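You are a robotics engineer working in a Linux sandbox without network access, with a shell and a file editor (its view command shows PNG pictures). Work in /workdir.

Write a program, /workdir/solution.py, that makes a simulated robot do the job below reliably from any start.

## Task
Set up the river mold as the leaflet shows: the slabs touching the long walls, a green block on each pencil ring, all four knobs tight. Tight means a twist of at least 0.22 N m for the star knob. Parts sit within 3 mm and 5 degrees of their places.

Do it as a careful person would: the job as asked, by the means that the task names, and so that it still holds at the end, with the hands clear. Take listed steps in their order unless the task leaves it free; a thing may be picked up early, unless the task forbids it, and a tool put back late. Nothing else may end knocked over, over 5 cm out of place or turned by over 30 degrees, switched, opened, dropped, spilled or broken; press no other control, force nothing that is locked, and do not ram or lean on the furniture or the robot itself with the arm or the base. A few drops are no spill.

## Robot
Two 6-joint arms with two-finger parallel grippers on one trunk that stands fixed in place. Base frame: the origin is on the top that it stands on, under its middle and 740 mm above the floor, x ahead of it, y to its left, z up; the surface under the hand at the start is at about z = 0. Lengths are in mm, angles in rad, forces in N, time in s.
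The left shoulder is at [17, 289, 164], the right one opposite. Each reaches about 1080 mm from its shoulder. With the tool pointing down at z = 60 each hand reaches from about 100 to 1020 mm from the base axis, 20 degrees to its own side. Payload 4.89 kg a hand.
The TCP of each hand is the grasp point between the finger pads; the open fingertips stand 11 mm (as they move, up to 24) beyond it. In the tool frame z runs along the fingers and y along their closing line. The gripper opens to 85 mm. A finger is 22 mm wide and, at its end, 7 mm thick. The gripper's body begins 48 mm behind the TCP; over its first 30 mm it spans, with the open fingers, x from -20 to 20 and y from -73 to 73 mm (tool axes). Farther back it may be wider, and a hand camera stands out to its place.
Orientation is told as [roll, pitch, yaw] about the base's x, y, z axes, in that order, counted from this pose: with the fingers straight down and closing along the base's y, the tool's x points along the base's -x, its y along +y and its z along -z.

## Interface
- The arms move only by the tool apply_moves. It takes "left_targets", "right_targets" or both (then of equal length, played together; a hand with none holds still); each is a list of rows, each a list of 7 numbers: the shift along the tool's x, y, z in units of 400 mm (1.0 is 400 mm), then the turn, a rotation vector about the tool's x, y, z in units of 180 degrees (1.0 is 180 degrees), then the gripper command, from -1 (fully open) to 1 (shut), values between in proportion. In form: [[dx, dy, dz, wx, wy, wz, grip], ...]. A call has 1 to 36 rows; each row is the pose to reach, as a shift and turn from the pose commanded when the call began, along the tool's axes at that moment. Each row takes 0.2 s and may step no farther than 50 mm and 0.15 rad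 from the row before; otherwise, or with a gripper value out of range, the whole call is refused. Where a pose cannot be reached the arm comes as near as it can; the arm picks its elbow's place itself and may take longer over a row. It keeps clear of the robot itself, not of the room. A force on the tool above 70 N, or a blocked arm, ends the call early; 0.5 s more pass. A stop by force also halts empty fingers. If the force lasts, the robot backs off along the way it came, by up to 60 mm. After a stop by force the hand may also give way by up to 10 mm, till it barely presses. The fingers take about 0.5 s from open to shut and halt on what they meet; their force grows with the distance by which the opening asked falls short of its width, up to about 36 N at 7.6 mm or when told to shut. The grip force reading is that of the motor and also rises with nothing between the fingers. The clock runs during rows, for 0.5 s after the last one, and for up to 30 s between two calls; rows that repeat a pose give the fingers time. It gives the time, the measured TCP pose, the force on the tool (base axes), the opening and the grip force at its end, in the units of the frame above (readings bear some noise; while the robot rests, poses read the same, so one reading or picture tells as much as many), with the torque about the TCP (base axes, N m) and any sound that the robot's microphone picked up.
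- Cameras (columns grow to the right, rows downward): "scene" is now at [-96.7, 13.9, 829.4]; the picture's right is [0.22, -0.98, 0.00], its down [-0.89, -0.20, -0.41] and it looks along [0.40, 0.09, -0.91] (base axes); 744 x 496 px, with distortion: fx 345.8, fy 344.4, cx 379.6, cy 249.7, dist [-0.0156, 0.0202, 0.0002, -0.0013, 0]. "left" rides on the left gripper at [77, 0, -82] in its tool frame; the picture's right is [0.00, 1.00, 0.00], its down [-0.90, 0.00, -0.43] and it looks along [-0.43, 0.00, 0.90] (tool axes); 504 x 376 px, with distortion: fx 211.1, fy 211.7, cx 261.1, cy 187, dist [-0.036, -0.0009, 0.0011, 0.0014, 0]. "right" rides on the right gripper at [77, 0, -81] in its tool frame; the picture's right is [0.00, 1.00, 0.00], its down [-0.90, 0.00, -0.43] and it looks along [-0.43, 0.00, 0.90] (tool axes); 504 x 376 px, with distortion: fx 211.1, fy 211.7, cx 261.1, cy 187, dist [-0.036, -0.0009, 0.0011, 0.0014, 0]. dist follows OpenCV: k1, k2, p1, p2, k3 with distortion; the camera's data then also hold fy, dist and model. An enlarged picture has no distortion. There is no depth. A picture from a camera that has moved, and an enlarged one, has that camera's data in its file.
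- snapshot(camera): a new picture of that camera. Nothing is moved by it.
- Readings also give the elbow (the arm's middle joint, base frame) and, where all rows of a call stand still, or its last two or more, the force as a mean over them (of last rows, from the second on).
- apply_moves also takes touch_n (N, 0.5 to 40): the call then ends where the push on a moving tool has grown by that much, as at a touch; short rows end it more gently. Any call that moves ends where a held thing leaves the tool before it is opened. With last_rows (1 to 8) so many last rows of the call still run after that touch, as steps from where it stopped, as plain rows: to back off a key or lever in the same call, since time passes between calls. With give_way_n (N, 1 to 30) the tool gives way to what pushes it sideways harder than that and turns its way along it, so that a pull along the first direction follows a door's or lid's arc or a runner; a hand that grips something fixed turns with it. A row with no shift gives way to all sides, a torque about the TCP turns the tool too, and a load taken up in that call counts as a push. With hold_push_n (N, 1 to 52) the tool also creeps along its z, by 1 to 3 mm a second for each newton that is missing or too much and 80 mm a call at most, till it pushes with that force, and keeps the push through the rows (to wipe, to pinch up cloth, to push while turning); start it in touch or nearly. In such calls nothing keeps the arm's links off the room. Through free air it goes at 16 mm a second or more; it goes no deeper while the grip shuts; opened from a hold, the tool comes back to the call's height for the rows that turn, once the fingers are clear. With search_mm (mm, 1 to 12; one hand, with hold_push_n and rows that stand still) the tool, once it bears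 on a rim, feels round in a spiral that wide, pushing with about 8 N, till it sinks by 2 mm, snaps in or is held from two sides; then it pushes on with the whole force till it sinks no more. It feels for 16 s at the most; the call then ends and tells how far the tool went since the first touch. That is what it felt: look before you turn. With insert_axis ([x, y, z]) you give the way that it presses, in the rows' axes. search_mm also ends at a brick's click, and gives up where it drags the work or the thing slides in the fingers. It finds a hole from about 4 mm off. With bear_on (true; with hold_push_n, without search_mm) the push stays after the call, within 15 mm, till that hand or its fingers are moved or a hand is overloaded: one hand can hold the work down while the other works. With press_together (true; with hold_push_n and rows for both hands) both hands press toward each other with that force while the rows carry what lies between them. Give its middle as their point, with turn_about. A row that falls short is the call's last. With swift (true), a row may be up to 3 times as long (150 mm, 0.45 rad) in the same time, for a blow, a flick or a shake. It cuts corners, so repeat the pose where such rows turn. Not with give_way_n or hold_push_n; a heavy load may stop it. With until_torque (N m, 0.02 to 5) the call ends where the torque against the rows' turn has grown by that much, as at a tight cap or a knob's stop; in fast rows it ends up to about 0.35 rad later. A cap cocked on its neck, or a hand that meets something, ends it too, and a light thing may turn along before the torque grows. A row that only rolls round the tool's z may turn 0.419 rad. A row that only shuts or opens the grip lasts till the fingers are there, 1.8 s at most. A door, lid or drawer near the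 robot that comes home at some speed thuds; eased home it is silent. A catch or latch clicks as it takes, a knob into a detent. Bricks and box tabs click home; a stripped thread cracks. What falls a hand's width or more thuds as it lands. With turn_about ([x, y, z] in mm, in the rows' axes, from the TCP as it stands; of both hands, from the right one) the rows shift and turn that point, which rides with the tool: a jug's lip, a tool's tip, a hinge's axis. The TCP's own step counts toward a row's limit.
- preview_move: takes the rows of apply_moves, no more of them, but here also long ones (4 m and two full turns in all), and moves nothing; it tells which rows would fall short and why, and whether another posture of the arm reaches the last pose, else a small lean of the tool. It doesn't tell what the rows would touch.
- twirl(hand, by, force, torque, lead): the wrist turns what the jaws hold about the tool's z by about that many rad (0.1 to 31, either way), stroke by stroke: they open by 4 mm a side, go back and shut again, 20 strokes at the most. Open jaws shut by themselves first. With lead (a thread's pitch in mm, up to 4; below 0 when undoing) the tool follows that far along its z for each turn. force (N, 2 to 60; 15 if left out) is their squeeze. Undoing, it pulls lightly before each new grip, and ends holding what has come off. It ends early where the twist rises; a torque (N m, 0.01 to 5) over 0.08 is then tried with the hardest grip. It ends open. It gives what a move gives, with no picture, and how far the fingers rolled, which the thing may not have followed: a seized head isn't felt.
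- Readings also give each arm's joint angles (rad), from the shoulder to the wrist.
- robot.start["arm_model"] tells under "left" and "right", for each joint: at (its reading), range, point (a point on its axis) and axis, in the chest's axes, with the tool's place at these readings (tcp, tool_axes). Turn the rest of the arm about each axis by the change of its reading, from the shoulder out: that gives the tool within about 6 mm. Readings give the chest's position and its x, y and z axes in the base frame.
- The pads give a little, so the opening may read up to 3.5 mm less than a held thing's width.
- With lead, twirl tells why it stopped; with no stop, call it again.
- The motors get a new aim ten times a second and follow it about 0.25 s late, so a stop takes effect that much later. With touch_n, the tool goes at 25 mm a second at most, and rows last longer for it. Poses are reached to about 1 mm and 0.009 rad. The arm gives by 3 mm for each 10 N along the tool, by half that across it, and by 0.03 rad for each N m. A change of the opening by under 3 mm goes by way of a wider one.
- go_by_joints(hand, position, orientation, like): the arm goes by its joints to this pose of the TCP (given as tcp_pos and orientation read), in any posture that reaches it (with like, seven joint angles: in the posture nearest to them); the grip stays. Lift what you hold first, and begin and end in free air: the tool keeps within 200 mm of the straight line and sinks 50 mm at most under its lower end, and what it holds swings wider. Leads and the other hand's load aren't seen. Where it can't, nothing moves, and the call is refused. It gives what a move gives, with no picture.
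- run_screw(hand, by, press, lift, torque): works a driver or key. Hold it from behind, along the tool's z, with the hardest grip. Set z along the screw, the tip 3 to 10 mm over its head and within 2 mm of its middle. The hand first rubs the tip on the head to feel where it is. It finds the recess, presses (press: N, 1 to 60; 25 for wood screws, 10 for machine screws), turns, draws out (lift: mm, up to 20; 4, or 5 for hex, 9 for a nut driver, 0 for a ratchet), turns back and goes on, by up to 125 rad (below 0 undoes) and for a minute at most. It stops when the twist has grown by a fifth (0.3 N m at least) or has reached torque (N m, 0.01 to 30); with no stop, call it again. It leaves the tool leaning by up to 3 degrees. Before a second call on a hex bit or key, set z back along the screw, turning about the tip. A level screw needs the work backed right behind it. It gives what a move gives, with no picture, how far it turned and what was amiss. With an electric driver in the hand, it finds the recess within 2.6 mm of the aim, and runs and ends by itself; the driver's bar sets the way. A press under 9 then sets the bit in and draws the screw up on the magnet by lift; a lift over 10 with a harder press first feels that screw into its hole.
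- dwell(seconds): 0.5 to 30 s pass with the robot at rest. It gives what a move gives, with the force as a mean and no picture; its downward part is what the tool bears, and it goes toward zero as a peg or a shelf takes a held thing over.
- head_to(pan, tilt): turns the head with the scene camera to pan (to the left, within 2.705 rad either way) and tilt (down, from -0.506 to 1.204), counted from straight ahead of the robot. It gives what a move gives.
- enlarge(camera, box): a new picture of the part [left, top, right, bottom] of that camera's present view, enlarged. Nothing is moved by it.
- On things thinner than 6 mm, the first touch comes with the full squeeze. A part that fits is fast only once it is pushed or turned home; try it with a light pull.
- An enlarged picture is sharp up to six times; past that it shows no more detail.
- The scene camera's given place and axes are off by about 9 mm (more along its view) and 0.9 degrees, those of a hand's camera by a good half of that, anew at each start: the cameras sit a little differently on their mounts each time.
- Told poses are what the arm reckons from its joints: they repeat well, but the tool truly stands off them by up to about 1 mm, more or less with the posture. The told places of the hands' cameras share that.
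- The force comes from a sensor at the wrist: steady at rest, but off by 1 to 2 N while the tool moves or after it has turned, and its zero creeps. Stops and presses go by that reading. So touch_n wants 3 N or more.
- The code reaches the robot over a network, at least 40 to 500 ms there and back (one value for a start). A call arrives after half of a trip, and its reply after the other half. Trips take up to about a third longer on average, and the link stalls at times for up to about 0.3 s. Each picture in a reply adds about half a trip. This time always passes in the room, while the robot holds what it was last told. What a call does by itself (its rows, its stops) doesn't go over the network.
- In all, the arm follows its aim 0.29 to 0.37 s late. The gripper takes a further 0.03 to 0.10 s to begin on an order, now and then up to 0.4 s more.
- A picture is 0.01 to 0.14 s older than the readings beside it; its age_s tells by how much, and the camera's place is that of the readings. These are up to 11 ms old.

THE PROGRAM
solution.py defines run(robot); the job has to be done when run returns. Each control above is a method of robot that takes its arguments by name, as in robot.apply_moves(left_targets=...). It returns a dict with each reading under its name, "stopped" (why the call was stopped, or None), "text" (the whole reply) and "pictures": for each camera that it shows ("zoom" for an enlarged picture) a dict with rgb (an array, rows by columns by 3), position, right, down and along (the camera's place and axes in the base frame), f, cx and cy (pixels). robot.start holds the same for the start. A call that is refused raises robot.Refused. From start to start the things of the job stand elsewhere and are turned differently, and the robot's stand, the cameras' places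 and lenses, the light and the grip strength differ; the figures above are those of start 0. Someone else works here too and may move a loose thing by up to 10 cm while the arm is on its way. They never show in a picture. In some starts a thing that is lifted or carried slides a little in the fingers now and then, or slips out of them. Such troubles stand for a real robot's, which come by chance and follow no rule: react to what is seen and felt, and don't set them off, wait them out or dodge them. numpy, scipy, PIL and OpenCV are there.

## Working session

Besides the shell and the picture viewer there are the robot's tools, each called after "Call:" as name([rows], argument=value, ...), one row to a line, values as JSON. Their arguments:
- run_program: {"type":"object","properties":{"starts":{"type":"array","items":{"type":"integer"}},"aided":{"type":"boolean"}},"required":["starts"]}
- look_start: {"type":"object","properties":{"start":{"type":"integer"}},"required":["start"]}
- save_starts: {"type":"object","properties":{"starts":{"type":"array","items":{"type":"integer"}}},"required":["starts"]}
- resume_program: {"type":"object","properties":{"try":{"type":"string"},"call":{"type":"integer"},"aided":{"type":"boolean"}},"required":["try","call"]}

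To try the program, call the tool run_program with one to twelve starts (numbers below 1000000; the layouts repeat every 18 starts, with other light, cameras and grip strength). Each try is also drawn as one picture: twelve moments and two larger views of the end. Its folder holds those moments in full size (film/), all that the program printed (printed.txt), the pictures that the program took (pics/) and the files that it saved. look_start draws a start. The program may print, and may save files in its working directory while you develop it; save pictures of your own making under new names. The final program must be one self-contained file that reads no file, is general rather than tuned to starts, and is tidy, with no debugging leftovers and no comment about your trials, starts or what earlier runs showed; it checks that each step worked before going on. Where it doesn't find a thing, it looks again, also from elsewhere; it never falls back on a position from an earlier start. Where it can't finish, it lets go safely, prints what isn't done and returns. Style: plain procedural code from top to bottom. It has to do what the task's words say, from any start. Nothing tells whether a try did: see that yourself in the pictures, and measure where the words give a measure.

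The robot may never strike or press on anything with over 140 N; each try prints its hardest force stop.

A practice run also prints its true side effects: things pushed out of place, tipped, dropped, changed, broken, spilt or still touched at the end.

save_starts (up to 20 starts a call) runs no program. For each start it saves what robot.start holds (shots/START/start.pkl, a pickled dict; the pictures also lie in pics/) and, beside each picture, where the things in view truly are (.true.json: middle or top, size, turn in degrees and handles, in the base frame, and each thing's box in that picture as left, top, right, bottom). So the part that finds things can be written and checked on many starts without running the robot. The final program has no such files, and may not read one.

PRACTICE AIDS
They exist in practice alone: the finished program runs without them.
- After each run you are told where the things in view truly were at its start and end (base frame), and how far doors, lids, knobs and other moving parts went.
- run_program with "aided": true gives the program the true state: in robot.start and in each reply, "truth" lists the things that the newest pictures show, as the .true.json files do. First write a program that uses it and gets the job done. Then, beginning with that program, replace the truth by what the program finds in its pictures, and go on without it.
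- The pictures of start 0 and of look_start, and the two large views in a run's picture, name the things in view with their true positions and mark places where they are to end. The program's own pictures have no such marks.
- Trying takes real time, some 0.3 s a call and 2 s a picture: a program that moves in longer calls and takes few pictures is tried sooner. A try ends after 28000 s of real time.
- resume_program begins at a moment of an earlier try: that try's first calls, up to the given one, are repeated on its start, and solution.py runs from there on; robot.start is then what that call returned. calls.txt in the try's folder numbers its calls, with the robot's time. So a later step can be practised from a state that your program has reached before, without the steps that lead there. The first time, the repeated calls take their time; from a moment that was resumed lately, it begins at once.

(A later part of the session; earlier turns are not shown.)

```bash
cd /workdir && cat src/a_base.py src/b_motion.py
```

```text
"""Sets up the river mold: long walls, short walls, slabs, blocks, clamp bars and star knobs.

Lengths are in mm and angles in rad. A pose is (x, y, z, roll, pitch, yaw). A hand's frame has
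z up along the wrist, y along the closing line and the camera towards -x. A part's frame has its
origin in the middle of its underside and x along its length.
"""
from types import SimpleNamespace

import cv2
import numpy as np
from numpy.linalg import inv, norm
from scipy import ndimage
from scipy.interpolate import CubicSpline
from scipy.optimize import least_squares
from scipy.spatial.transform import Rotation

job = SimpleNamespace()  # all that is known about the robot and the bench; filled by begin()


class Trouble(Exception):
    """A step did not work."""


# ---------------------------------------------------------------- geometry

def frame(pose):
    pose = np.asarray(pose, float)
    matrix = np.zeros(pose.shape[:-1] + (4, 4))
    matrix[..., :3, :3] = Rotation.from_euler("xyz", pose[..., 3:]).as_matrix()
    matrix[..., :3, 3] = pose[..., :3]
    matrix[..., 3, 3] = 1
    return matrix


def pose_of(matrix):
    return np.r_[matrix[:3, 3], Rotation.from_matrix(matrix[:3, :3]).as_euler("xyz")]


def shift(x=0.0, y=0.0, z=0.0, roll=0.0, pitch=0.0, yaw=0.0):
    return frame([x, y, z, roll, pitch, yaw])


def raised(pose, by):
    return pose + np.array([0, 0, by, 0, 0, 0])


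def transform(matrix, points):
    return np.asarray(points, float) @ np.swapaxes(matrix[..., :3, :3], -1, -2) + matrix[..., None, :3, 3]


def wrap(angle, period=2 * np.pi):
    return (angle + period / 2) % period - period / 2


def at_height(points, z):
    return np.c_[points, np.full(len(points), float(z))]


def grid(*axes):
    return np.stack(np.meshgrid(*axes, indexing="ij"), -1).reshape(-1, len(axes)).astype(float)


def rectangle(length, width):
    return np.array([(-1, -1), (1, -1), (1, 1), (-1, 1)]) * (length / 2, width / 2)


def circle(radius, centre=(0, 0), corners=56):
    angles = np.arange(corners) * 2 * np.pi / corners
    return np.c_[radius * np.cos(angles), radius * np.sin(angles)] + centre


def along_outline(outline, count):
    """Evenly spaced points of an anticlockwise outline, and its outward normals there."""
    sides = np.roll(outline, -1, 0) - outline
    lengths = norm(sides, axis=1)
    ends = np.cumsum(lengths)
    way = (np.arange(count) + 0.5) * ends[-1] / count
    k = np.searchsorted(ends, way)
    ahead = sides[k] / lengths[k, None]
    return outline[k] + ahead * (way - ends[k] + lengths[k])[:, None], ahead[:, ::-1] * (1, -1)


# ---------------------------------------------------------------- the kit

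PLATE_TOP, STUD_TOP, WALL_TOP = 18.0, 93.5, 62.0
STUDS = grid([-70, 70], [-85, 85])
GROOVE_X = 136.0
RINGS = [(-70, 9.5), (70, 9.5)]
LIVE_EDGE = CubicSpline(np.linspace(-128, 128, 21), [
    -13.0, -14.0, -17.2, -21.7, -26.7, -30.4, -31.7, -30.5, -27.3, -23.0, -19.0,
    -16.3, -15.3, -15.3, -15.9, -16.7, -17.7, -19.1, -21.3, -24.3, -27.2])
LOBE = 2 * np.pi / 7
MIXES = {"light": (1, 0, 0), "white": (1, 0, -0.6), "wood": (1, 0, -1), "green": (-0.3, 1, -0.7),
         "black": (0, 0, -1)}  # the mix of red, green and blue in which each material stands out


def marking(outline, z, count, mix, look, up=1):
    """An edge on a flat face. Outwards the colour mix 'falls', 'rises' or 'changes', or it is a 'line'."""
    points, normals = along_outline(outline, count)
    outward = at_height(normals, 0)
    return SimpleNamespace(points=at_height(points, z), along=np.cross((0, 0, 1), outward), outward=outward,
                           faces=np.tile([[(0, 0, up), (0, 0, 0)]], (count, 1, 1)), mix=MIXES[mix], look=look)


def prism(outline, low, high, count, mix, chamfer=1.0):
    """A prism's edges with the two faces that meet in each. An edge is part of the silhouette
    where just one of the two faces the camera."""
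    points, normals = along_outline(outline, count)
    side = at_height(normals, 0)
    along, rows = np.cross((0, 0, 1), side), []
    for z, up in ((low, -1), (high, 1)):
        cap = at_height(0 * points, up)
        rows.append((at_height(points, z - up * chamfer), along, side, side + cap))
        rows.append((at_height(points - chamfer * normals, z), along, side + cap, cap))
    side = np.cross(at_height(np.roll(outline, -1, 0) - outline, 0), (0, 0, 1))
    side /= norm(side, axis=1)[:, None]
    for z in np.arange(low + 3, high - 2, 4):
        rows.append((at_height(outline, z), at_height(0 * outline, 1), side, np.roll(side, 1, 0)))
    points, along, first, second = map(np.vstack, zip(*rows))
    return SimpleNamespace(points=points, along=along, outward=first + second, faces=np.stack([first, second], 1),
                           mix=MIXES[mix], look="falls")


def make_kit():
    """The shapes. period is the turn after which one looks the same. It is gripped at the point
    grip, across its width, with the fingertips bite below its top."""
    def kind(name, outline, height, colour, period, markings=(), low=0, chamfer=1.0, width=0, grip=(0, 0), bite=0):
        length = np.ptp(outline[:, 0])
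        rim = np.vstack([outline, along_outline(outline, int(length / 4))[0]])
        return name, SimpleNamespace(
            name=name, outline=outline, length=length, height=height, colour=colour, period=period,
            edges=[prism(outline, low, height, 200 if length > 100 else 70, colour, chamfer), *markings],
            body=np.vstack([at_height(rim, 0), at_height(rim, height)]), middle=shift(z=height / 2),
            round=length < 100, width=width, grip=grip, bite=bite)

    def holes(x, height, look):
        return [marking(circle(4.5, (side * x, 0)), z, 24, "light", look, up)
                for side in (-1, 1) for z, up in ((1, -1), (height - 1, 1))]

    groove = np.array([(-6.5, -10), (-6.5, -5), (6.5, -5), (6.5, -10)])
    wall = np.vstack([(-150, -10), groove - (GROOVE_X, 0), groove + (GROOVE_X, 0), rectangle(300, 20)[1:]])
    xs = np.linspace(-129, 129, 44)
    slab = np.vstack([np.c_[xs, LIVE_EDGE(xs)], (129, 31.5), (-129, 31.5)])
    star = circle(17.1 + 1.9 * np.cos(np.arange(42) * np.pi / 3), corners=42) @ [(0, 1), (-1, 0)]
    rings = [marking(circle(16.8, ring), 20, 40, "light", "line") for ring in RINGS]
    brass = [marking(circle(6.2), 19, 40, "wood", "falls")]
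    return dict([
        kind("plate", rectangle(327.2, 217.3), PLATE_TOP, "light", np.pi, low=PLATE_TOP, chamfer=0),
        kind("long wall", wall, 44, "white", np.pi, holes(70, 44, "rises"), width=20, bite=20),
        kind("short wall", rectangle(159, 12), 44, "white", np.pi, width=12, bite=20),
        kind("slab", slab, 20, "wood", 2 * np.pi, rings, chamfer=0, width=47.5, grip=(28, 7.8), bite=12),
        kind("bar", rectangle(208, 26), 14, "wood", np.pi, holes(85, 14, "changes"), width=26, bite=11),
        kind("block", circle(15), 24, "green", 0, width=30, bite=18),
        kind("knob", star, 19, "black", LOBE, brass, low=8, width=36, grip=(0, 0.9), bite=15)])


KIT = make_kit()
COUNTS = {"long wall": 2, "short wall": 2, "slab": 2, "block": 4, "bar": 2, "knob": 4}  # leaflet's order
SHEET = rectangle(297, 420) + (148.5, 0)  # the leaflet, from the middle of its foot
SHEET_PITCH = -1.10


# ---------------------------------------------------------------- the robot's shape and free space

HANDS = ("left", "right")
OTHER = {"left": "right", "right": "left"}
PARK = {"left": np.array([400.0, 480, 300, 0, 0, 0]), "right": np.array([480.0, -320, 300, 0, 0, 0])}
MAST = [((0, 0, 0), (0, 0, 40), 55), ((-90, 0, 88), (52, 0, 88), 34), ((0, 0, 100), (-150, 0, 830), 30),
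        ((-110, -40, 850), (-110, 40, 850), 60)]  # capsules: two ends and a radius


def finger_reach(gap):
    """How far the fingertips stand beyond the TCP at this opening."""
    return np.sqrt(57.15 ** 2 - (gap / 2 - 5.5) ** 2) - 33.2


def gripper_boxes(gap):
    """The fingers, the gripper's body and, last, the camera: opposite corners in the hand's frame."""
    tip, half = -finger_reach(gap), gap / 2
    finger = np.array([((-11, half, tip), (11, half + 7, tip + 6)),
                       ((-11, half, tip + 6), (11, half + 13, tip + 41)),
                       ((-14, half, tip + 42), (14, half + 31, tip + 56)),
                       ((-19, 0.8 * half, tip + 44), (19, half + 14, 52)),
                       ((-10, half + 20, 42), (10, 50 + 0.55 * half, 60)),
                       ((-10, 40, 60), (10, 63 + 0.25 * half, 96))])
    body = [((-16, -30, 50), (16, 30, 78)), ((-36, -38, 85), (56, 38, 125)), ((-104, -15, 78), (-62, 15, 120))]
    return np.vstack([finger, finger * (1, -1, 1), body])


def gripper_points(gap):
    """Points all over the gripper, the closer together the nearer to the fingertips."""
    return np.vstack([grid(*[np.linspace(a, b, int(np.ceil(abs(b - a) / max(7, 8 + low[2] / 12))) + 1)
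                             for a, b in zip(low, high)]) for low, high in gripper_boxes(gap)])


def arm_links(hand, poses):
    """The arm's links as capsules from its foot outwards, and whether its joints allow each pose."""
    side, base, hands = (1 if hand == "left" else -1), job.base[hand], frame(poses)
    up = hands[:, :3, 2]
    wrist = hands[:, :3, 3] + 242 * up
    away = norm((wrist - base)[:, :2], axis=1)
    heading = np.arctan2(*(wrist - base).T[1::-1]) + side * np.arcsin(134 / np.maximum(away, 134))
    ahead = np.c_[np.cos(heading), np.sin(heading), 0 * heading]
    inward = side * np.cross(ahead, (0, 0, 1))
    link = side * np.cross(up, inward)
    bent = norm(link, axis=1)
    link /= np.maximum(bent, 1e-6)[:, None]
    knuckle = wrist - 100 * link
    out, high = ((knuckle - base) * ahead).sum(1), knuckle[:, 2] - base[2]
    span = np.hypot(out, high)
    lean = np.arctan2(out, high) - np.arccos(np.clip((425 ** 2 + span ** 2 - 392 ** 2) / (850 * span), -1, 1))
    elbow = base + 425 * (np.sin(lean)[:, None] * ahead + np.outer(np.cos(lean), (0, 0, 1)))
    twist = np.arccos(np.clip((link * hands[:, :3, 0]).sum(1), -1, 1))
    allowed = (away > 170) & (span > 135) & (span < 800) & (twist < 2.95) & (bent > 0.4) & (abs(lean) < 1.5)
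    base = base + 0 * wrist
    return [(base * (1, 1, 0), base, 70), (base, base + 150 * inward, 64),
            (base + 138 * inward, elbow + 138 * inward, 54), (elbow + 150 * inward, elbow, 64),
            (elbow + 7 * inward, knuckle - 127 * inward, 42), (knuckle - 140 * inward, knuckle, 44),
            (knuckle - 15 * link, wrist, 44), (wrist + 15 * up, wrist - 110 * up, 42)], allowed


def spheres(capsules, count):
    centres = np.concatenate([np.linspace(np.atleast_2d(a), np.atleast_2d(b), count, axis=1)
                              for a, b, _ in capsules], axis=1)
    return centres, np.repeat([radius for _, _, radius in capsules], count)


def gap_to_capsules(points, radii, capsules):
    gaps = []
    for a, b, radius in capsules:
        offset, axis = points - np.atleast_2d(a)[:, None], np.atleast_2d(np.subtract(b, a))[:, None]
        part = np.clip((offset * axis).sum(2) / (axis * axis).sum(2), 0, 1)
        gaps.append((norm(offset - part[..., None] * axis, axis=2) - radii).min(1) - radius)
    return np.min(gaps, axis=0)


def gap_to_room(points, radii):
    """A wall stands close behind the bench, and a door with its spring gear close to its right."""
    (near, right), (far, _) = job.bench
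    x, y = points[..., 0], points[..., 1]
    gear = np.hypot(np.maximum(abs(x - near - 195) - 95, 0), np.maximum(y - right + 15, 0))
    return (np.min([far - x, y - right + 150, gear], axis=0) - radii).min(1)


def gap_to_leaflet(points, radii):
    x, y, z = np.moveaxis(transform(inv(job.leaflet), points), -1, 0)
    front = x * np.sin(SHEET_PITCH) + z * np.cos(SHEET_PITCH)
    return (np.max([front, -x, abs(y) - 210, z - 268], axis=0) - radii).min(1)


def obstacles(without=None):
    """For each height of things on the bench, a map of the distance to them (1 mm cells)."""
    solids = [(job.plate, KIT["plate"].outline, PLATE_TOP)] + [(job.plate, circle(4, s), STUD_TOP) for s in STUDS]
    solids += [(p.frame, p.kind.outline, p.frame[2, 3] + p.kind.height)
               for p in job.loose + job.placed if p is not without]
    maps = {}
    for place, outline, top in solids:
        cells = transform(place, at_height(outline, 0))[:, :2] - job.bench[0]
        free = maps.setdefault(round(top), np.ones(np.int32(job.bench[1] - job.bench[0])[::-1], np.uint8))
        cv2.fillPoly(free, [np.int32(cells * 16)], 0, shift=4)
    return {top: cv2.distanceTransform(free, cv2.DIST_L2, 5) for top, free in maps.items()}


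def gap_to_things(points, maps):
    column, row = np.moveaxis(np.int32(np.clip(points[..., :2] + 0.5, job.bench[0], job.bench[1] - 1.5)
                                       - job.bench[0]), -1, 0)
    return np.min([np.hypot(distance[row, column], np.maximum(points[..., 2] - top, 0)).min(1)
                   for top, distance in maps.items()], axis=0)


def clearance(hand, poses, gap, maps, load=None):
    """The free room round arm, gripper and load at each pose; 0 or less where it can't be taken."""
    poses = np.atleast_2d(poses)
    links, allowed = arm_links(hand, poses)
    other = frame(job.aim[OTHER[hand]])
    rest = MAST + arm_links(OTHER[hand], job.aim[OTHER[hand]][None])[0]
    rest.append((*transform(other, [(0, 0, 40), (-20, 0, 80)]), 90))
    centres, radii = spheres(links[1:], 7)
    room = np.min([gap_to_capsules(centres, radii, rest) - 8, gap_to_room(centres, radii),
                   gap_to_capsules(centres[:, 28:], radii[28:], links[:3]) - 5,
                   gap_to_leaflet(centres, radii) - 10, (centres[:, 28:, 2] - radii[28:]).min(1) - STUD_TOP], axis=0)
    room[~allowed] = -100
    body = gripper_points(gap)
    if load is not None:
        rim = along_outline(load.kind.outline, 90)[0]
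        body = np.vstack([body] + [transform(load.held, at_height(rim, z)) for z in (0, load.kind.height)])
    k = np.flatnonzero(room > -30)
    if len(k):
        points = transform(frame(poses[k]), body)
        own = [(a[k], b[k], radius) for a, b, radius in links[:5]]
        room[k] = np.min([room[k], gap_to_things(points, maps), gap_to_leaflet(points, 0) - 4,
                          gap_to_room(points, 0), gap_to_capsules(points[:, ::5], 0, rest + own) - 12,
                          np.where(points[..., 2].min(1) < 1.5, 0, 100)], axis=0)
    return room


# ---------------------------------------------------------------- moving

TOOL = shift(pitch=np.pi)  # the tool's axes in the hand's frame


def measured(hand):
    return np.r_[job.reply[hand + "_tcp_pos"] - job.bias[hand], job.reply[hand + "_orientation"]]


def opening(hand):
    return job.reply[hand + "_grip_width"]


def resync(hand):
    """Takes the measured pose as the commanded one, as the robot does after a stop."""
    pose = measured(hand)
    pose[5] = job.aim[hand][5] + wrap(pose[5] - job.aim[hand][5])
    job.aim[hand] = pose


def line(start, goal, step=42.0):
    count = max(norm((goal - start)[:3]) / step, abs(goal - start)[3:].sum() / 0.14, 1)
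    return list(np.linspace(start, goal, int(np.ceil(count)) + 1)[1:])


def rows_for(hand, path):
    steps = inv(frame(job.aim[hand]) @ TOOL) @ frame(path) @ TOOL
    grip = np.clip(1 - (job.gap[hand] - 0.5) / 42.4, -1, 1)
    turns = Rotation.from_matrix(steps[:, :3, :3]).as_rotvec() / np.pi
    return np.c_[steps[:, :3, 3] / 400, turns, np.full(len(path), grip)].tolist()


def play(hand, path, **options):
    """Takes the hand through these poses. Tells whether it got to the last without a stop."""
    while path:
        turned = np.cumsum(abs(np.diff([job.aim[hand]] + path, axis=0))[:, 3:].sum(1))
        count = min(36, int((turned < 3.0).sum()))
        now, path = path[:count], path[count:]
        job.reply = job.robot.apply_moves(**{hand + "_targets": rows_for(hand, now)}, **options)
        job.aim[hand] = now[-1].copy()
        miss = pose_of(inv(frame(now[-1])) @ frame(measured(hand)))
        if job.reply["stopped"] or norm(miss[:3]) > 5 or norm(miss[3:]) > 0.05:
            job.aim[hand] = min(now, key=lambda pose: norm((frame(pose) - frame(measured(hand))) * (99, 99, 99, 1)))
            resync(hand)
            return False
    return True


def straight(hand, goal, step=42.0, rest=0, **options):
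    goal = np.array(goal, float)
    goal[5] = job.aim[hand][5] + wrap(goal[5] - job.aim[hand][5])
    return play(hand, line(job.aim[hand], goal, step) + [goal] * rest, **options)


def set_gap(hand, gap):
    job.gap[hand] = gap
    play(hand, [job.aim[hand]] * 3)


def routes(hand, goal):
    """Ways to the goal as lists of corners: direct and low ones first, then detours."""
    start = job.aim[hand]
    turn = wrap(goal[5] - start[5])
    ends = [np.r_[goal[:5], start[5] + t] for t in (turn, turn - np.copysign(2 * np.pi, turn))]
    top = max(start[2], goal[2])
    for end in ends:
        yield [end]
        for height in top + np.array([0, 30, 70, 130]):
            yield [raised(start, height - start[2]), raised(end, height - end[2]), end]
    chance = np.random.default_rng(0)
    for k in range(150):
        end, height = ends[k % 2], top + chance.uniform(0, 40 + k)
        via = start + (end - start) * chance.choice([0, 0.5, 1], 6)
        via[:3] = *(via[:2] + chance.uniform(0.2, 1) * ((350, 0) - via[:2]) + chance.normal(0, 50, 2)), height
        yield [raised(start, (height - start[2]) * chance.choice([0, 1])), via,
               raised(end, (height - end[2]) * chance.choice([0, 1])), end]


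def travel(hand, goal, gap=None):
    """Moves through free air to the goal, clear of all that is known, and comes to rest there."""
    load, maps = job.load[hand], obstacles()
    wide = load.kind.width if load else max(job.gap[hand], gap or 0)
    ends = clearance(hand, [job.aim[hand], goal], wide, maps, load)
    if ends[1] <= 0:
        raise Trouble(f"no room for the {hand} hand at {np.round(goal[:3])}")
    for corners in routes(hand, goal):
        legs = [(a, b) for a, b in zip([job.aim[hand]] + corners, corners) if norm(b - a) > 1e-6]
        if not legs:
            return
        fine = [pose for a, b in legs for pose in np.linspace(a, b, 3 * len(line(a, b)) + 1)[1:]]
        if not arm_links(hand, np.array(fine))[1][2:].all():
            continue
        if clearance(hand, fine, wide, maps, load).min() < min(10, ends.min() - 0.7):
            continue
        job.gap[hand] = job.gap[hand] if gap is None else gap
        if not play(hand, [pose for a, b in legs for pose in line(a, b) + [b]] + [corners[-1]] * 2):
            raise Trouble(f"the {hand} hand stopped on its way: {job.reply['stopped']}")
        return
    raise Trouble(f"no way for the {hand} hand to {np.round(goal[:3])}")


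def park(hand):
    if norm((job.aim[hand] - PARK[hand])[:3]) > 5:
        travel(hand, PARK[hand])
```

```bash
cd /workdir && cat src/c_vision.py
```

```text
# ---------------------------------------------------------------- pictures

MOUNT = np.array([[0, 0.90259, 0.43051, -76.9], [1, 0, 0, 0], [0, 0.43051, -0.90259, 82], [0, 0, 0, 1]])


def camera_frame(shot):
    return shot.told @ frame(job.fix[shot.camera])


def to_pixels(shot, points_in_camera):
    depth = np.maximum(points_in_camera[..., 2:], 1.0)
    return points_in_camera[..., :2] / depth * shot.f + shot.centre


def project(shot, points):
    return to_pixels(shot, transform(inv(camera_frame(shot)), points))


def sample(image, pixels):
    """The nearest pixels' values; beyond the picture, those of its border."""
    return image[np.int32(np.clip(pixels[..., 1] + 0.5, 0, image.shape[0] - 1)),
                 np.int32(np.clip(pixels[..., 0] + 0.5, 0, image.shape[1] - 1))]


def robot_mask(shot):
    """Where the robot itself fills the picture."""
    capsules = MAST[:3] + [link for hand in HANDS for link in arm_links(hand, job.aim[hand][None])[0]]
    centres, radii = spheres(capsules + [(base, base + (0, 0, 40), 70) for base in job.base.values()], 16)
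    centres = transform(inv(camera_frame(shot)), centres[0])
    rows, columns = shot.rgb.shape[:2]
    rays = at_height((grid(np.arange(1.5, rows, 4), np.arange(1.5, columns, 4))[:, ::-1] - shot.centre) / shot.f, 1)
    tangent = np.sqrt(np.maximum(norm(centres, axis=1) ** 2 - (radii + 10) ** 2, 1))
    hits = np.float32(rays / norm(rays, axis=1)[:, None]) @ np.float32(centres / tangent[:, None]).T
    hidden = np.uint8(hits.max(1) > 1).reshape(len(np.arange(1.5, rows, 4)), -1)
    hidden = cv2.resize(cv2.morphologyEx(hidden, cv2.MORPH_CLOSE, np.ones((3, 3))), (columns, rows)) > 0
    for hand in HANDS:
        for box in gripper_boxes(opening(hand))[:-2 if hand == shot.camera else None]:
            hidden |= silhouette(shot, transform(frame(job.aim[hand]), grid(*box.T)), int(shot.f / 60))
    return hidden


def look(camera, at=None, zoom=1.0):
    """A picture without distortion; with at, enlarged about that point."""
    if at is None:
        picture = job.robot.snapshot(camera=camera)["pictures"][camera]
    else:
        lens = job.lens[camera]
        size = np.array(lens["rgb"].shape[1::-1])
        x, y, z = transform(inv(frame(job.aim[camera]) @ MOUNT @ frame(job.fix[camera])), [at])[0]
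        middle = np.clip(np.array([x, y]) / z * lens["f"] + (lens["cx"], lens["cy"]),
                         size / zoom / 2, size - size / zoom / 2)
        box = np.r_[middle - size / zoom / 2, middle + size / zoom / 2]
        picture = job.robot.enlarge(camera=camera, box=[int(v) for v in box])["pictures"]["zoom"]
    told = np.eye(4)
    told[:3, :3] = Rotation.from_matrix(np.c_[picture["right"], picture["down"], picture["along"]]).as_matrix()
    told[:3, 3] = picture["position"]
    f, border = picture["f"], 24
    lens = np.array([[f, 0, picture["cx"]], [0, picture.get("fy", f), picture["cy"]], [0, 0, 1]])
    ideal = np.array([[f, 0, picture["cx"] + border], [0, f, picture["cy"] + border], [0, 0, 1]])
    rows, columns = picture["rgb"].shape[:2]
    u, v = cv2.initUndistortRectifyMap(lens, np.array(picture.get("dist", [0] * 5), float), None, ideal,
                                       (columns + 2 * border, rows + 2 * border), cv2.CV_32F)
    rgb = cv2.remap(np.float32(picture["rgb"]), u, v, cv2.INTER_CUBIC, borderMode=cv2.BORDER_REPLICATE)
    job.pictures += 1
    shot = SimpleNamespace(camera=camera, rgb=np.maximum(rgb, 0), f=f, centre=ideal[:2, 2], told=told,
                           number=job.pictures, mixes={}, colours={})
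    if camera in HANDS:  # the camera's place tells the hand's pose more finely than the readings do
        pose = pose_of(told @ inv(MOUNT))
        pose[5] = job.aim[camera][5] + wrap(pose[5] - job.aim[camera][5])
        job.bias[camera] += 0.3 * (measured(camera) - pose)[:3]
        job.aim[camera] = pose
    shot.seen = (u > 1) & (u < columns - 2) & (v > 1) & (v < rows - 2) & ~robot_mask(shot)
    return shot


def colours(shot):
    """How much each pixel looks like each material (0 to 1), judged against the bench's blue."""
    def ramp(value, low, high):
        return np.clip((value - low) / (high - low), 0, 1)

    if shot.colours:
        return shot.colours
    logs = np.log(cv2.GaussianBlur(shot.rgb, (0, 0), 0.8) + 8)
    if shot.camera not in job.blue:
        pixels = project(shot, at_height(grid(*np.linspace(*job.bench, 60).T), 0))
        values = sample(logs, pixels)[sample(shot.seen, pixels)]
        warmth = values[:, 0] - values[:, 2]
        job.blue[shot.camera] = np.median(values[warmth < np.percentile(warmth, 15) + 0.08], axis=0)
    red, green, blue = np.moveaxis(logs - job.blue[shot.camera], -1, 0)
    warm, leafy = red - blue, ramp(green - (red + blue) / 2, 0.2, 0.35)
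    bench = np.float32(ramp(warm, 0.17, 0.09) * ramp(red, -0.8, -0.5) * ramp(red, 0.5, 0.35) * (1 - leafy))
    weight = bench * shot.seen + np.float32(1e-3)
    light = red - cv2.blur(np.float32(red) * bench * shot.seen, (121, 121)) / cv2.blur(weight, (121, 121))
    wood = ramp(warm, 0.42, 0.56) * (1 - leafy)
    plain = (1 - wood) * (1 - leafy)
    shot.colours.update(bench=bench, wood=wood, green=leafy,
                        white=plain * (1 - bench) * ramp(light, -0.25, 0.1),
                        light=ramp(warm, 0.62, 0.5) * (1 - bench) * ramp(red, 0.0, 0.3),
                        black=plain * np.maximum(1 - bench, ramp(light, -0.3, -0.5)) * ramp(light, 0.3, 0.0))
    return shot.colours


def silhouette(shot, points, grow=2):
    mask = np.zeros(shot.rgb.shape[:2], np.uint8)
    points = transform(inv(camera_frame(shot)), points)
    pixels = to_pixels(shot, points[points[:, 2] > 10])
    if len(pixels) > 2:
        hull = cv2.convexHull(np.int32(np.round(pixels)))
        cv2.fillConvexPoly(mask, hull, 1)
        cv2.polylines(mask, [hull], True, 1, 2 * grow)
    return mask > 0


def shadow_of(shot, things, grow=2):
    """The pixels that these things cover."""
    mask = np.zeros(shot.seen.shape, bool)
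    for thing in things:
        mask |= silhouette(shot, transform(thing.frame, thing.kind.body), grow)
    return mask


def without(shot, hidden):
    return SimpleNamespace(**{**vars(shot), "seen": shot.seen & ~hidden})


# ---------------------------------------------------------------- finding shapes in pictures

def edge_in_picture(shot, feature, in_camera):
    """The points of an edge that face the camera, their pixels, outward normals and pixels per mm."""
    facing = ((inv(in_camera)[:3, 3] - feature.points)[:, None] * feature.faces).sum(2) > 0
    shown = facing[:, 0] != facing[:, 1]
    points = feature.points[shown]
    pixels, ahead, outward = (to_pixels(shot, transform(in_camera, points + step))
                              for step in (0, feature.along[shown], feature.outward[shown]))
    normals = (ahead - pixels)[:, ::-1] * (1, -1)
    normals /= np.maximum(norm(normals, axis=1), 1e-9)[:, None]
    normals *= np.sign(((outward - pixels) * normals).sum(1))[:, None]
    return points, pixels, normals, shot.f / np.maximum(transform(in_camera, points)[:, 2:], 40)


def trace_edge(shot, feature, in_camera, reach):
    """Looks for an edge within reach (mm) of where it is expected. Gives the model's points that
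    are in view, the pixels found for them, the edge's normals there and which were clear."""
    points, pixels, normals, scale = edge_in_picture(shot, feature, in_camera)
    keep = sample(shot.seen, pixels + 2 * normals) & sample(shot.seen, pixels - 2 * normals)
    points, pixels, normals, wide = points[keep], pixels[keep], normals[keep], np.clip(reach * scale[keep], 1.5, 60)
    if not keep.any():
        return points, pixels, normals, np.zeros(0, bool)
    steps = np.arange(-wide.max() - 3, wide.max() + 3, 0.5)
    across = pixels[:, None] + steps[:, None] * normals[:, None]
    if feature.mix not in shot.mixes:
        shot.mixes[feature.mix] = cv2.GaussianBlur(shot.rgb @ np.float32(feature.mix), (0, 0), 0.7)
    profile = ndimage.map_coordinates(shot.mixes[feature.mix], [across[..., 1], across[..., 0]],
                                      order=1, mode="nearest")
    slope = 2 * ndimage.gaussian_filter1d(profile, 1.3, axis=1, order=1)
    answer = {"falls": -slope, "rises": slope, "changes": abs(slope),
              "line": -6 * ndimage.gaussian_filter1d(slope, 1.5, axis=1, order=1)}[feature.look]
    peaks = (answer >= np.roll(answer, 1, 1)) & (answer > np.roll(answer, -1, 1)) & (abs(steps) < wide)
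    peaks &= sample(shot.seen, across)
    best = np.argmax(answer * peaks * (1 - 0.5 * (steps / wide) ** 2), axis=1)
    rows = np.arange(len(best))
    before, top, after = (answer[rows, (best + k) % len(steps)] for k in (-1, 0, 1))
    offset = steps[best] + 0.25 * np.clip((after - before) / np.maximum(2 * top - before - after, 1e-6), -1, 1)
    return points, pixels + offset[:, None] * normals, normals, peaks[rows, best] & (top > 1.5)


def fit_edges(shots, edges, in_camera, spread, reaches):
    """Finds the numbers x, each about 0 +- spread, at which in_camera(x, shot) lays the edges onto
    the pictures. Gives x and the share of the edges in view that agree."""
    spread = np.array(spread, float)
    x, unit = np.zeros(len(spread)), np.eye(len(spread))

    def misses(scaled):
        return np.concatenate([((to_pixels(shot, transform(in_camera(scaled * spread, shot), points)) - pixels)
                                * normals).sum(1)[clear] for shot, (points, pixels, normals, clear) in traces])

    for reach in reaches:
        traces = [(shot, [np.concatenate(parts) for parts in zip(*[
            trace_edge(shot, feature, in_camera(x * spread, shot), reach) for feature in edges])]) for shot in shots]
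        miss = misses(x)
        if len(miss) < 12:
            return x * spread, 0.0
        slopes = np.array([(misses(x + 1e-3 * step) - miss) / 1e-3 for step in unit])
        for _ in range(6):
            weighted = slopes / (max(0.4, 1.5 * np.percentile(abs(miss), 75)) ** 2 + miss ** 2)
            x = x - np.linalg.solve(weighted @ slopes.T + 9 * unit, weighted @ miss + 9 * x)
            miss = misses(x)
    allowed = np.concatenate([np.full(trace[3].sum(), max(1.3, shot.f / 250)) for shot, trace in traces])
    return x * spread, (abs(miss) < allowed).sum() / sum(len(trace[3]) for _, trace in traces)


LEVEL = (8, 8, 0.2, 0.001, 0.001, 0.3)  # how far the pose of something that lies flat may be off


def fit_thing(shots, kind, place, spread=LEVEL, reaches=(5, 3, 1.5), pivot=None):
    """Refines a thing's place by shifts and turns in the axes of pivot (else level, about its middle)."""
    pivot = shift(*(place @ kind.middle)[:3, 3]) if pivot is None else pivot
    before, after = {id(shot): inv(camera_frame(shot)) @ pivot for shot in shots}, inv(pivot) @ place
    x, share = fit_edges(shots, kind.edges, lambda x, shot: before[id(shot)] @ frame(x) @ after, spread, reaches)
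    return pivot @ frame(x) @ after, share


def search_outline(shot, likeness, feature, places, positions):
    """Shifts each of the places to each of the positions. Gives for each position the place with
    which the colour best fills the silhouette and ends at it, and a score from 0 to 1."""
    inside, outside = np.float32(likeness * shot.seen), np.float32(np.where(shot.seen, likeness, 0.3))
    to_camera, centre = inv(camera_frame(shot)), positions.mean(0)
    moves = np.float32((positions - centre) @ to_camera[:3, :3].T)[:, None]
    scores = np.zeros((len(places), len(positions)))
    for score, place in zip(scores, places):
        in_camera = to_camera @ shift(*centre) @ place
        points, _, normals, scale = edge_in_picture(shot, feature, in_camera)
        some = np.linspace(0, len(points) - 1, 48).astype(int)
        points, margin = np.float32(transform(in_camera, points[some])), (np.maximum(3.5 * scale, 1.5) * normals)[some]
        k = np.flatnonzero(sample(inside, to_pixels(shot, moves + points[::6]) - margin[::6]).mean(1) > 0.5)
        pixels = to_pixels(shot, moves[k] + points)
        score[k] = sample(inside, pixels - margin).mean(1) - sample(outside, pixels + margin).mean(1)
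    return scores.argmax(0), scores.max(0)


def best_place(shot, patch, kind, lie=np.eye(4), step=3.0):
    """Where a thing that lies in this way explains a patch of the picture best, and a score."""
    middle = (lie @ kind.middle)[:3, 3]
    cells = at_height(grid(*[np.arange(*span, step) for span in job.bench.T]), 0)
    cells = cells[sample(patch, project(shot, cells + middle))]
    if not len(cells):
        return lie, 0.0
    period = kind.period if abs(lie[2, 2]) > 0.99 else 2 * np.pi
    places = [shift(yaw=yaw) @ lie for yaw in np.arange(0, period + 1e-6, min(14 / kind.length, 0.22))]
    best, scores = search_outline(shot, colours(shot)[kind.colour], kind.edges[0], places, cells)
    k = np.argmax(scores)
    return shift(*cells[k]) @ places[best[k]], scores[k]


def judge(shot, kind, place):
    """How much of a thing's silhouette is in view, and how well its colour stops there: all round,
    and at the worse of its ends."""
    points, pixels, normals, scale = edge_in_picture(shot, kind.edges[0], inv(camera_frame(shot)) @ place)
    margin, likeness = (1.2 + 1.5 * scale) * normals, colours(shot)[kind.colour]
    in_view = sample(shot.seen, pixels + margin) & sample(shot.seen, pixels - margin)
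    step = sample(likeness, pixels - margin) - sample(likeness, pixels + margin)
    ends = [] if kind.round else [side * points[:, 0] > kind.length / 2 - 1.1 for side in (-1, 1)]
    scores = [(step[in_view & group] > 0.25).mean() for group in [True] + ends if (in_view & group).sum() > 2]
    return SimpleNamespace(in_view=in_view.mean(), score=min(scores, default=0),
                           ends=sum(in_view[end].sum() > 2 for end in ends) + 2 * kind.round)


def find_bench(shot):
    cells = grid(np.arange(-200, 1000, 2.0), np.arange(-800, 1000, 2.0))
    pixels = project(shot, at_height(cells, 0))
    blue = sample(colours(shot)["bench"] * shot.seen, pixels).reshape(600, -1) > 0.5
    patches, _ = ndimage.label(cv2.morphologyEx(np.uint8(blue), cv2.MORPH_OPEN, np.ones((11, 11))))
    blue = (patches > 0) & (np.bincount(patches.ravel())[patches] > 2000)
    xs, ys = np.flatnonzero(blue.sum(1) > 40), np.flatnonzero(blue.sum(0) > 40)
    if len(xs) < 200 or len(ys) < 200:
        raise Trouble("the bench isn't in view")
    job.bench = cells.reshape(600, -1, 2)[[xs[0], xs[-1]], [ys[0], ys[-1]]]


def find_plate(shot):
    place, _ = best_place(shot, colours(shot)["light"] > 0.5, KIT["plate"], step=5.0)
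    job.plate, share = fit_thing([shot], KIT["plate"], place, reaches=(8, 5))
    if share < 0.5:
        raise Trouble("the mold's plate isn't in view")


def find_leaflet(shot):
    """The leaflet leans behind the plate, facing the robot."""
    feet = grid(np.arange(job.plate[0, 3] + 100, job.bench[1, 0] - 100, 3),
                np.arange(job.bench[0, 1] + 200, job.bench[1, 1] - 200, 4), [0])
    yaws = np.arange(-0.3, 0.3, 0.02)
    best, scores = search_outline(shot, colours(shot)["light"], marking(SHEET, 0, 48, "light", "falls"),
                                  [shift(pitch=SHEET_PITCH, yaw=yaw) for yaw in yaws], feet)
    if scores.max() < 0.3:
        raise Trouble("the leaflet isn't in view")
    job.leaflet = shift(*feet[np.argmax(scores)], yaw=yaws[best[np.argmax(scores)]])


def calibrate(hand):
    """Sees the plate from four sides, which tells its place and how the camera sits on the hand."""
    park(OTHER[hand])
    shots = []
    side = 1 if hand == "right" else -1
    for x, y, z, yaw in [(-70, 35, 190, -1.4), (-35, -30, 160, 0), (-70, -35, 190, 1.5), (30, 0, 210, 2.9)]:
        travel(hand, np.r_[job.plate[:2, 3] + (x, side * y), z, 0, 0, side * yaw], 85)
        shots.append(look(hand))
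    plate = job.plate

    def in_camera(x, shot):
        return inv(shot.told @ frame(x[:6])) @ plate @ frame(x[6:])

    x, share = fit_edges(shots, KIT["plate"].edges, in_camera,
                         [5, 5, 5, 0.01, 0.01, 0.01, 20, 20, 0.01, 0.001, 0.001, 0.03], (30, 15, 6, 3, 2))
    if share < 0.7:
        raise Trouble(f"the {hand} camera doesn't make out the plate")
    job.fix[hand], job.plate = x[:6], plate @ shift(x[6], x[7], yaw=x[11])
    job.plate_for[hand] = job.plate
    return shots


def calibrate_scene(shot):
    job.fix["scene"], _ = fit_edges([shot], KIT["plate"].edges, lambda x, _: inv(shot.told @ frame(x)) @ job.plate,
                                    [6, 6, 10, 0.015, 0.015, 0.015], (30, 15, 6, 4))
```

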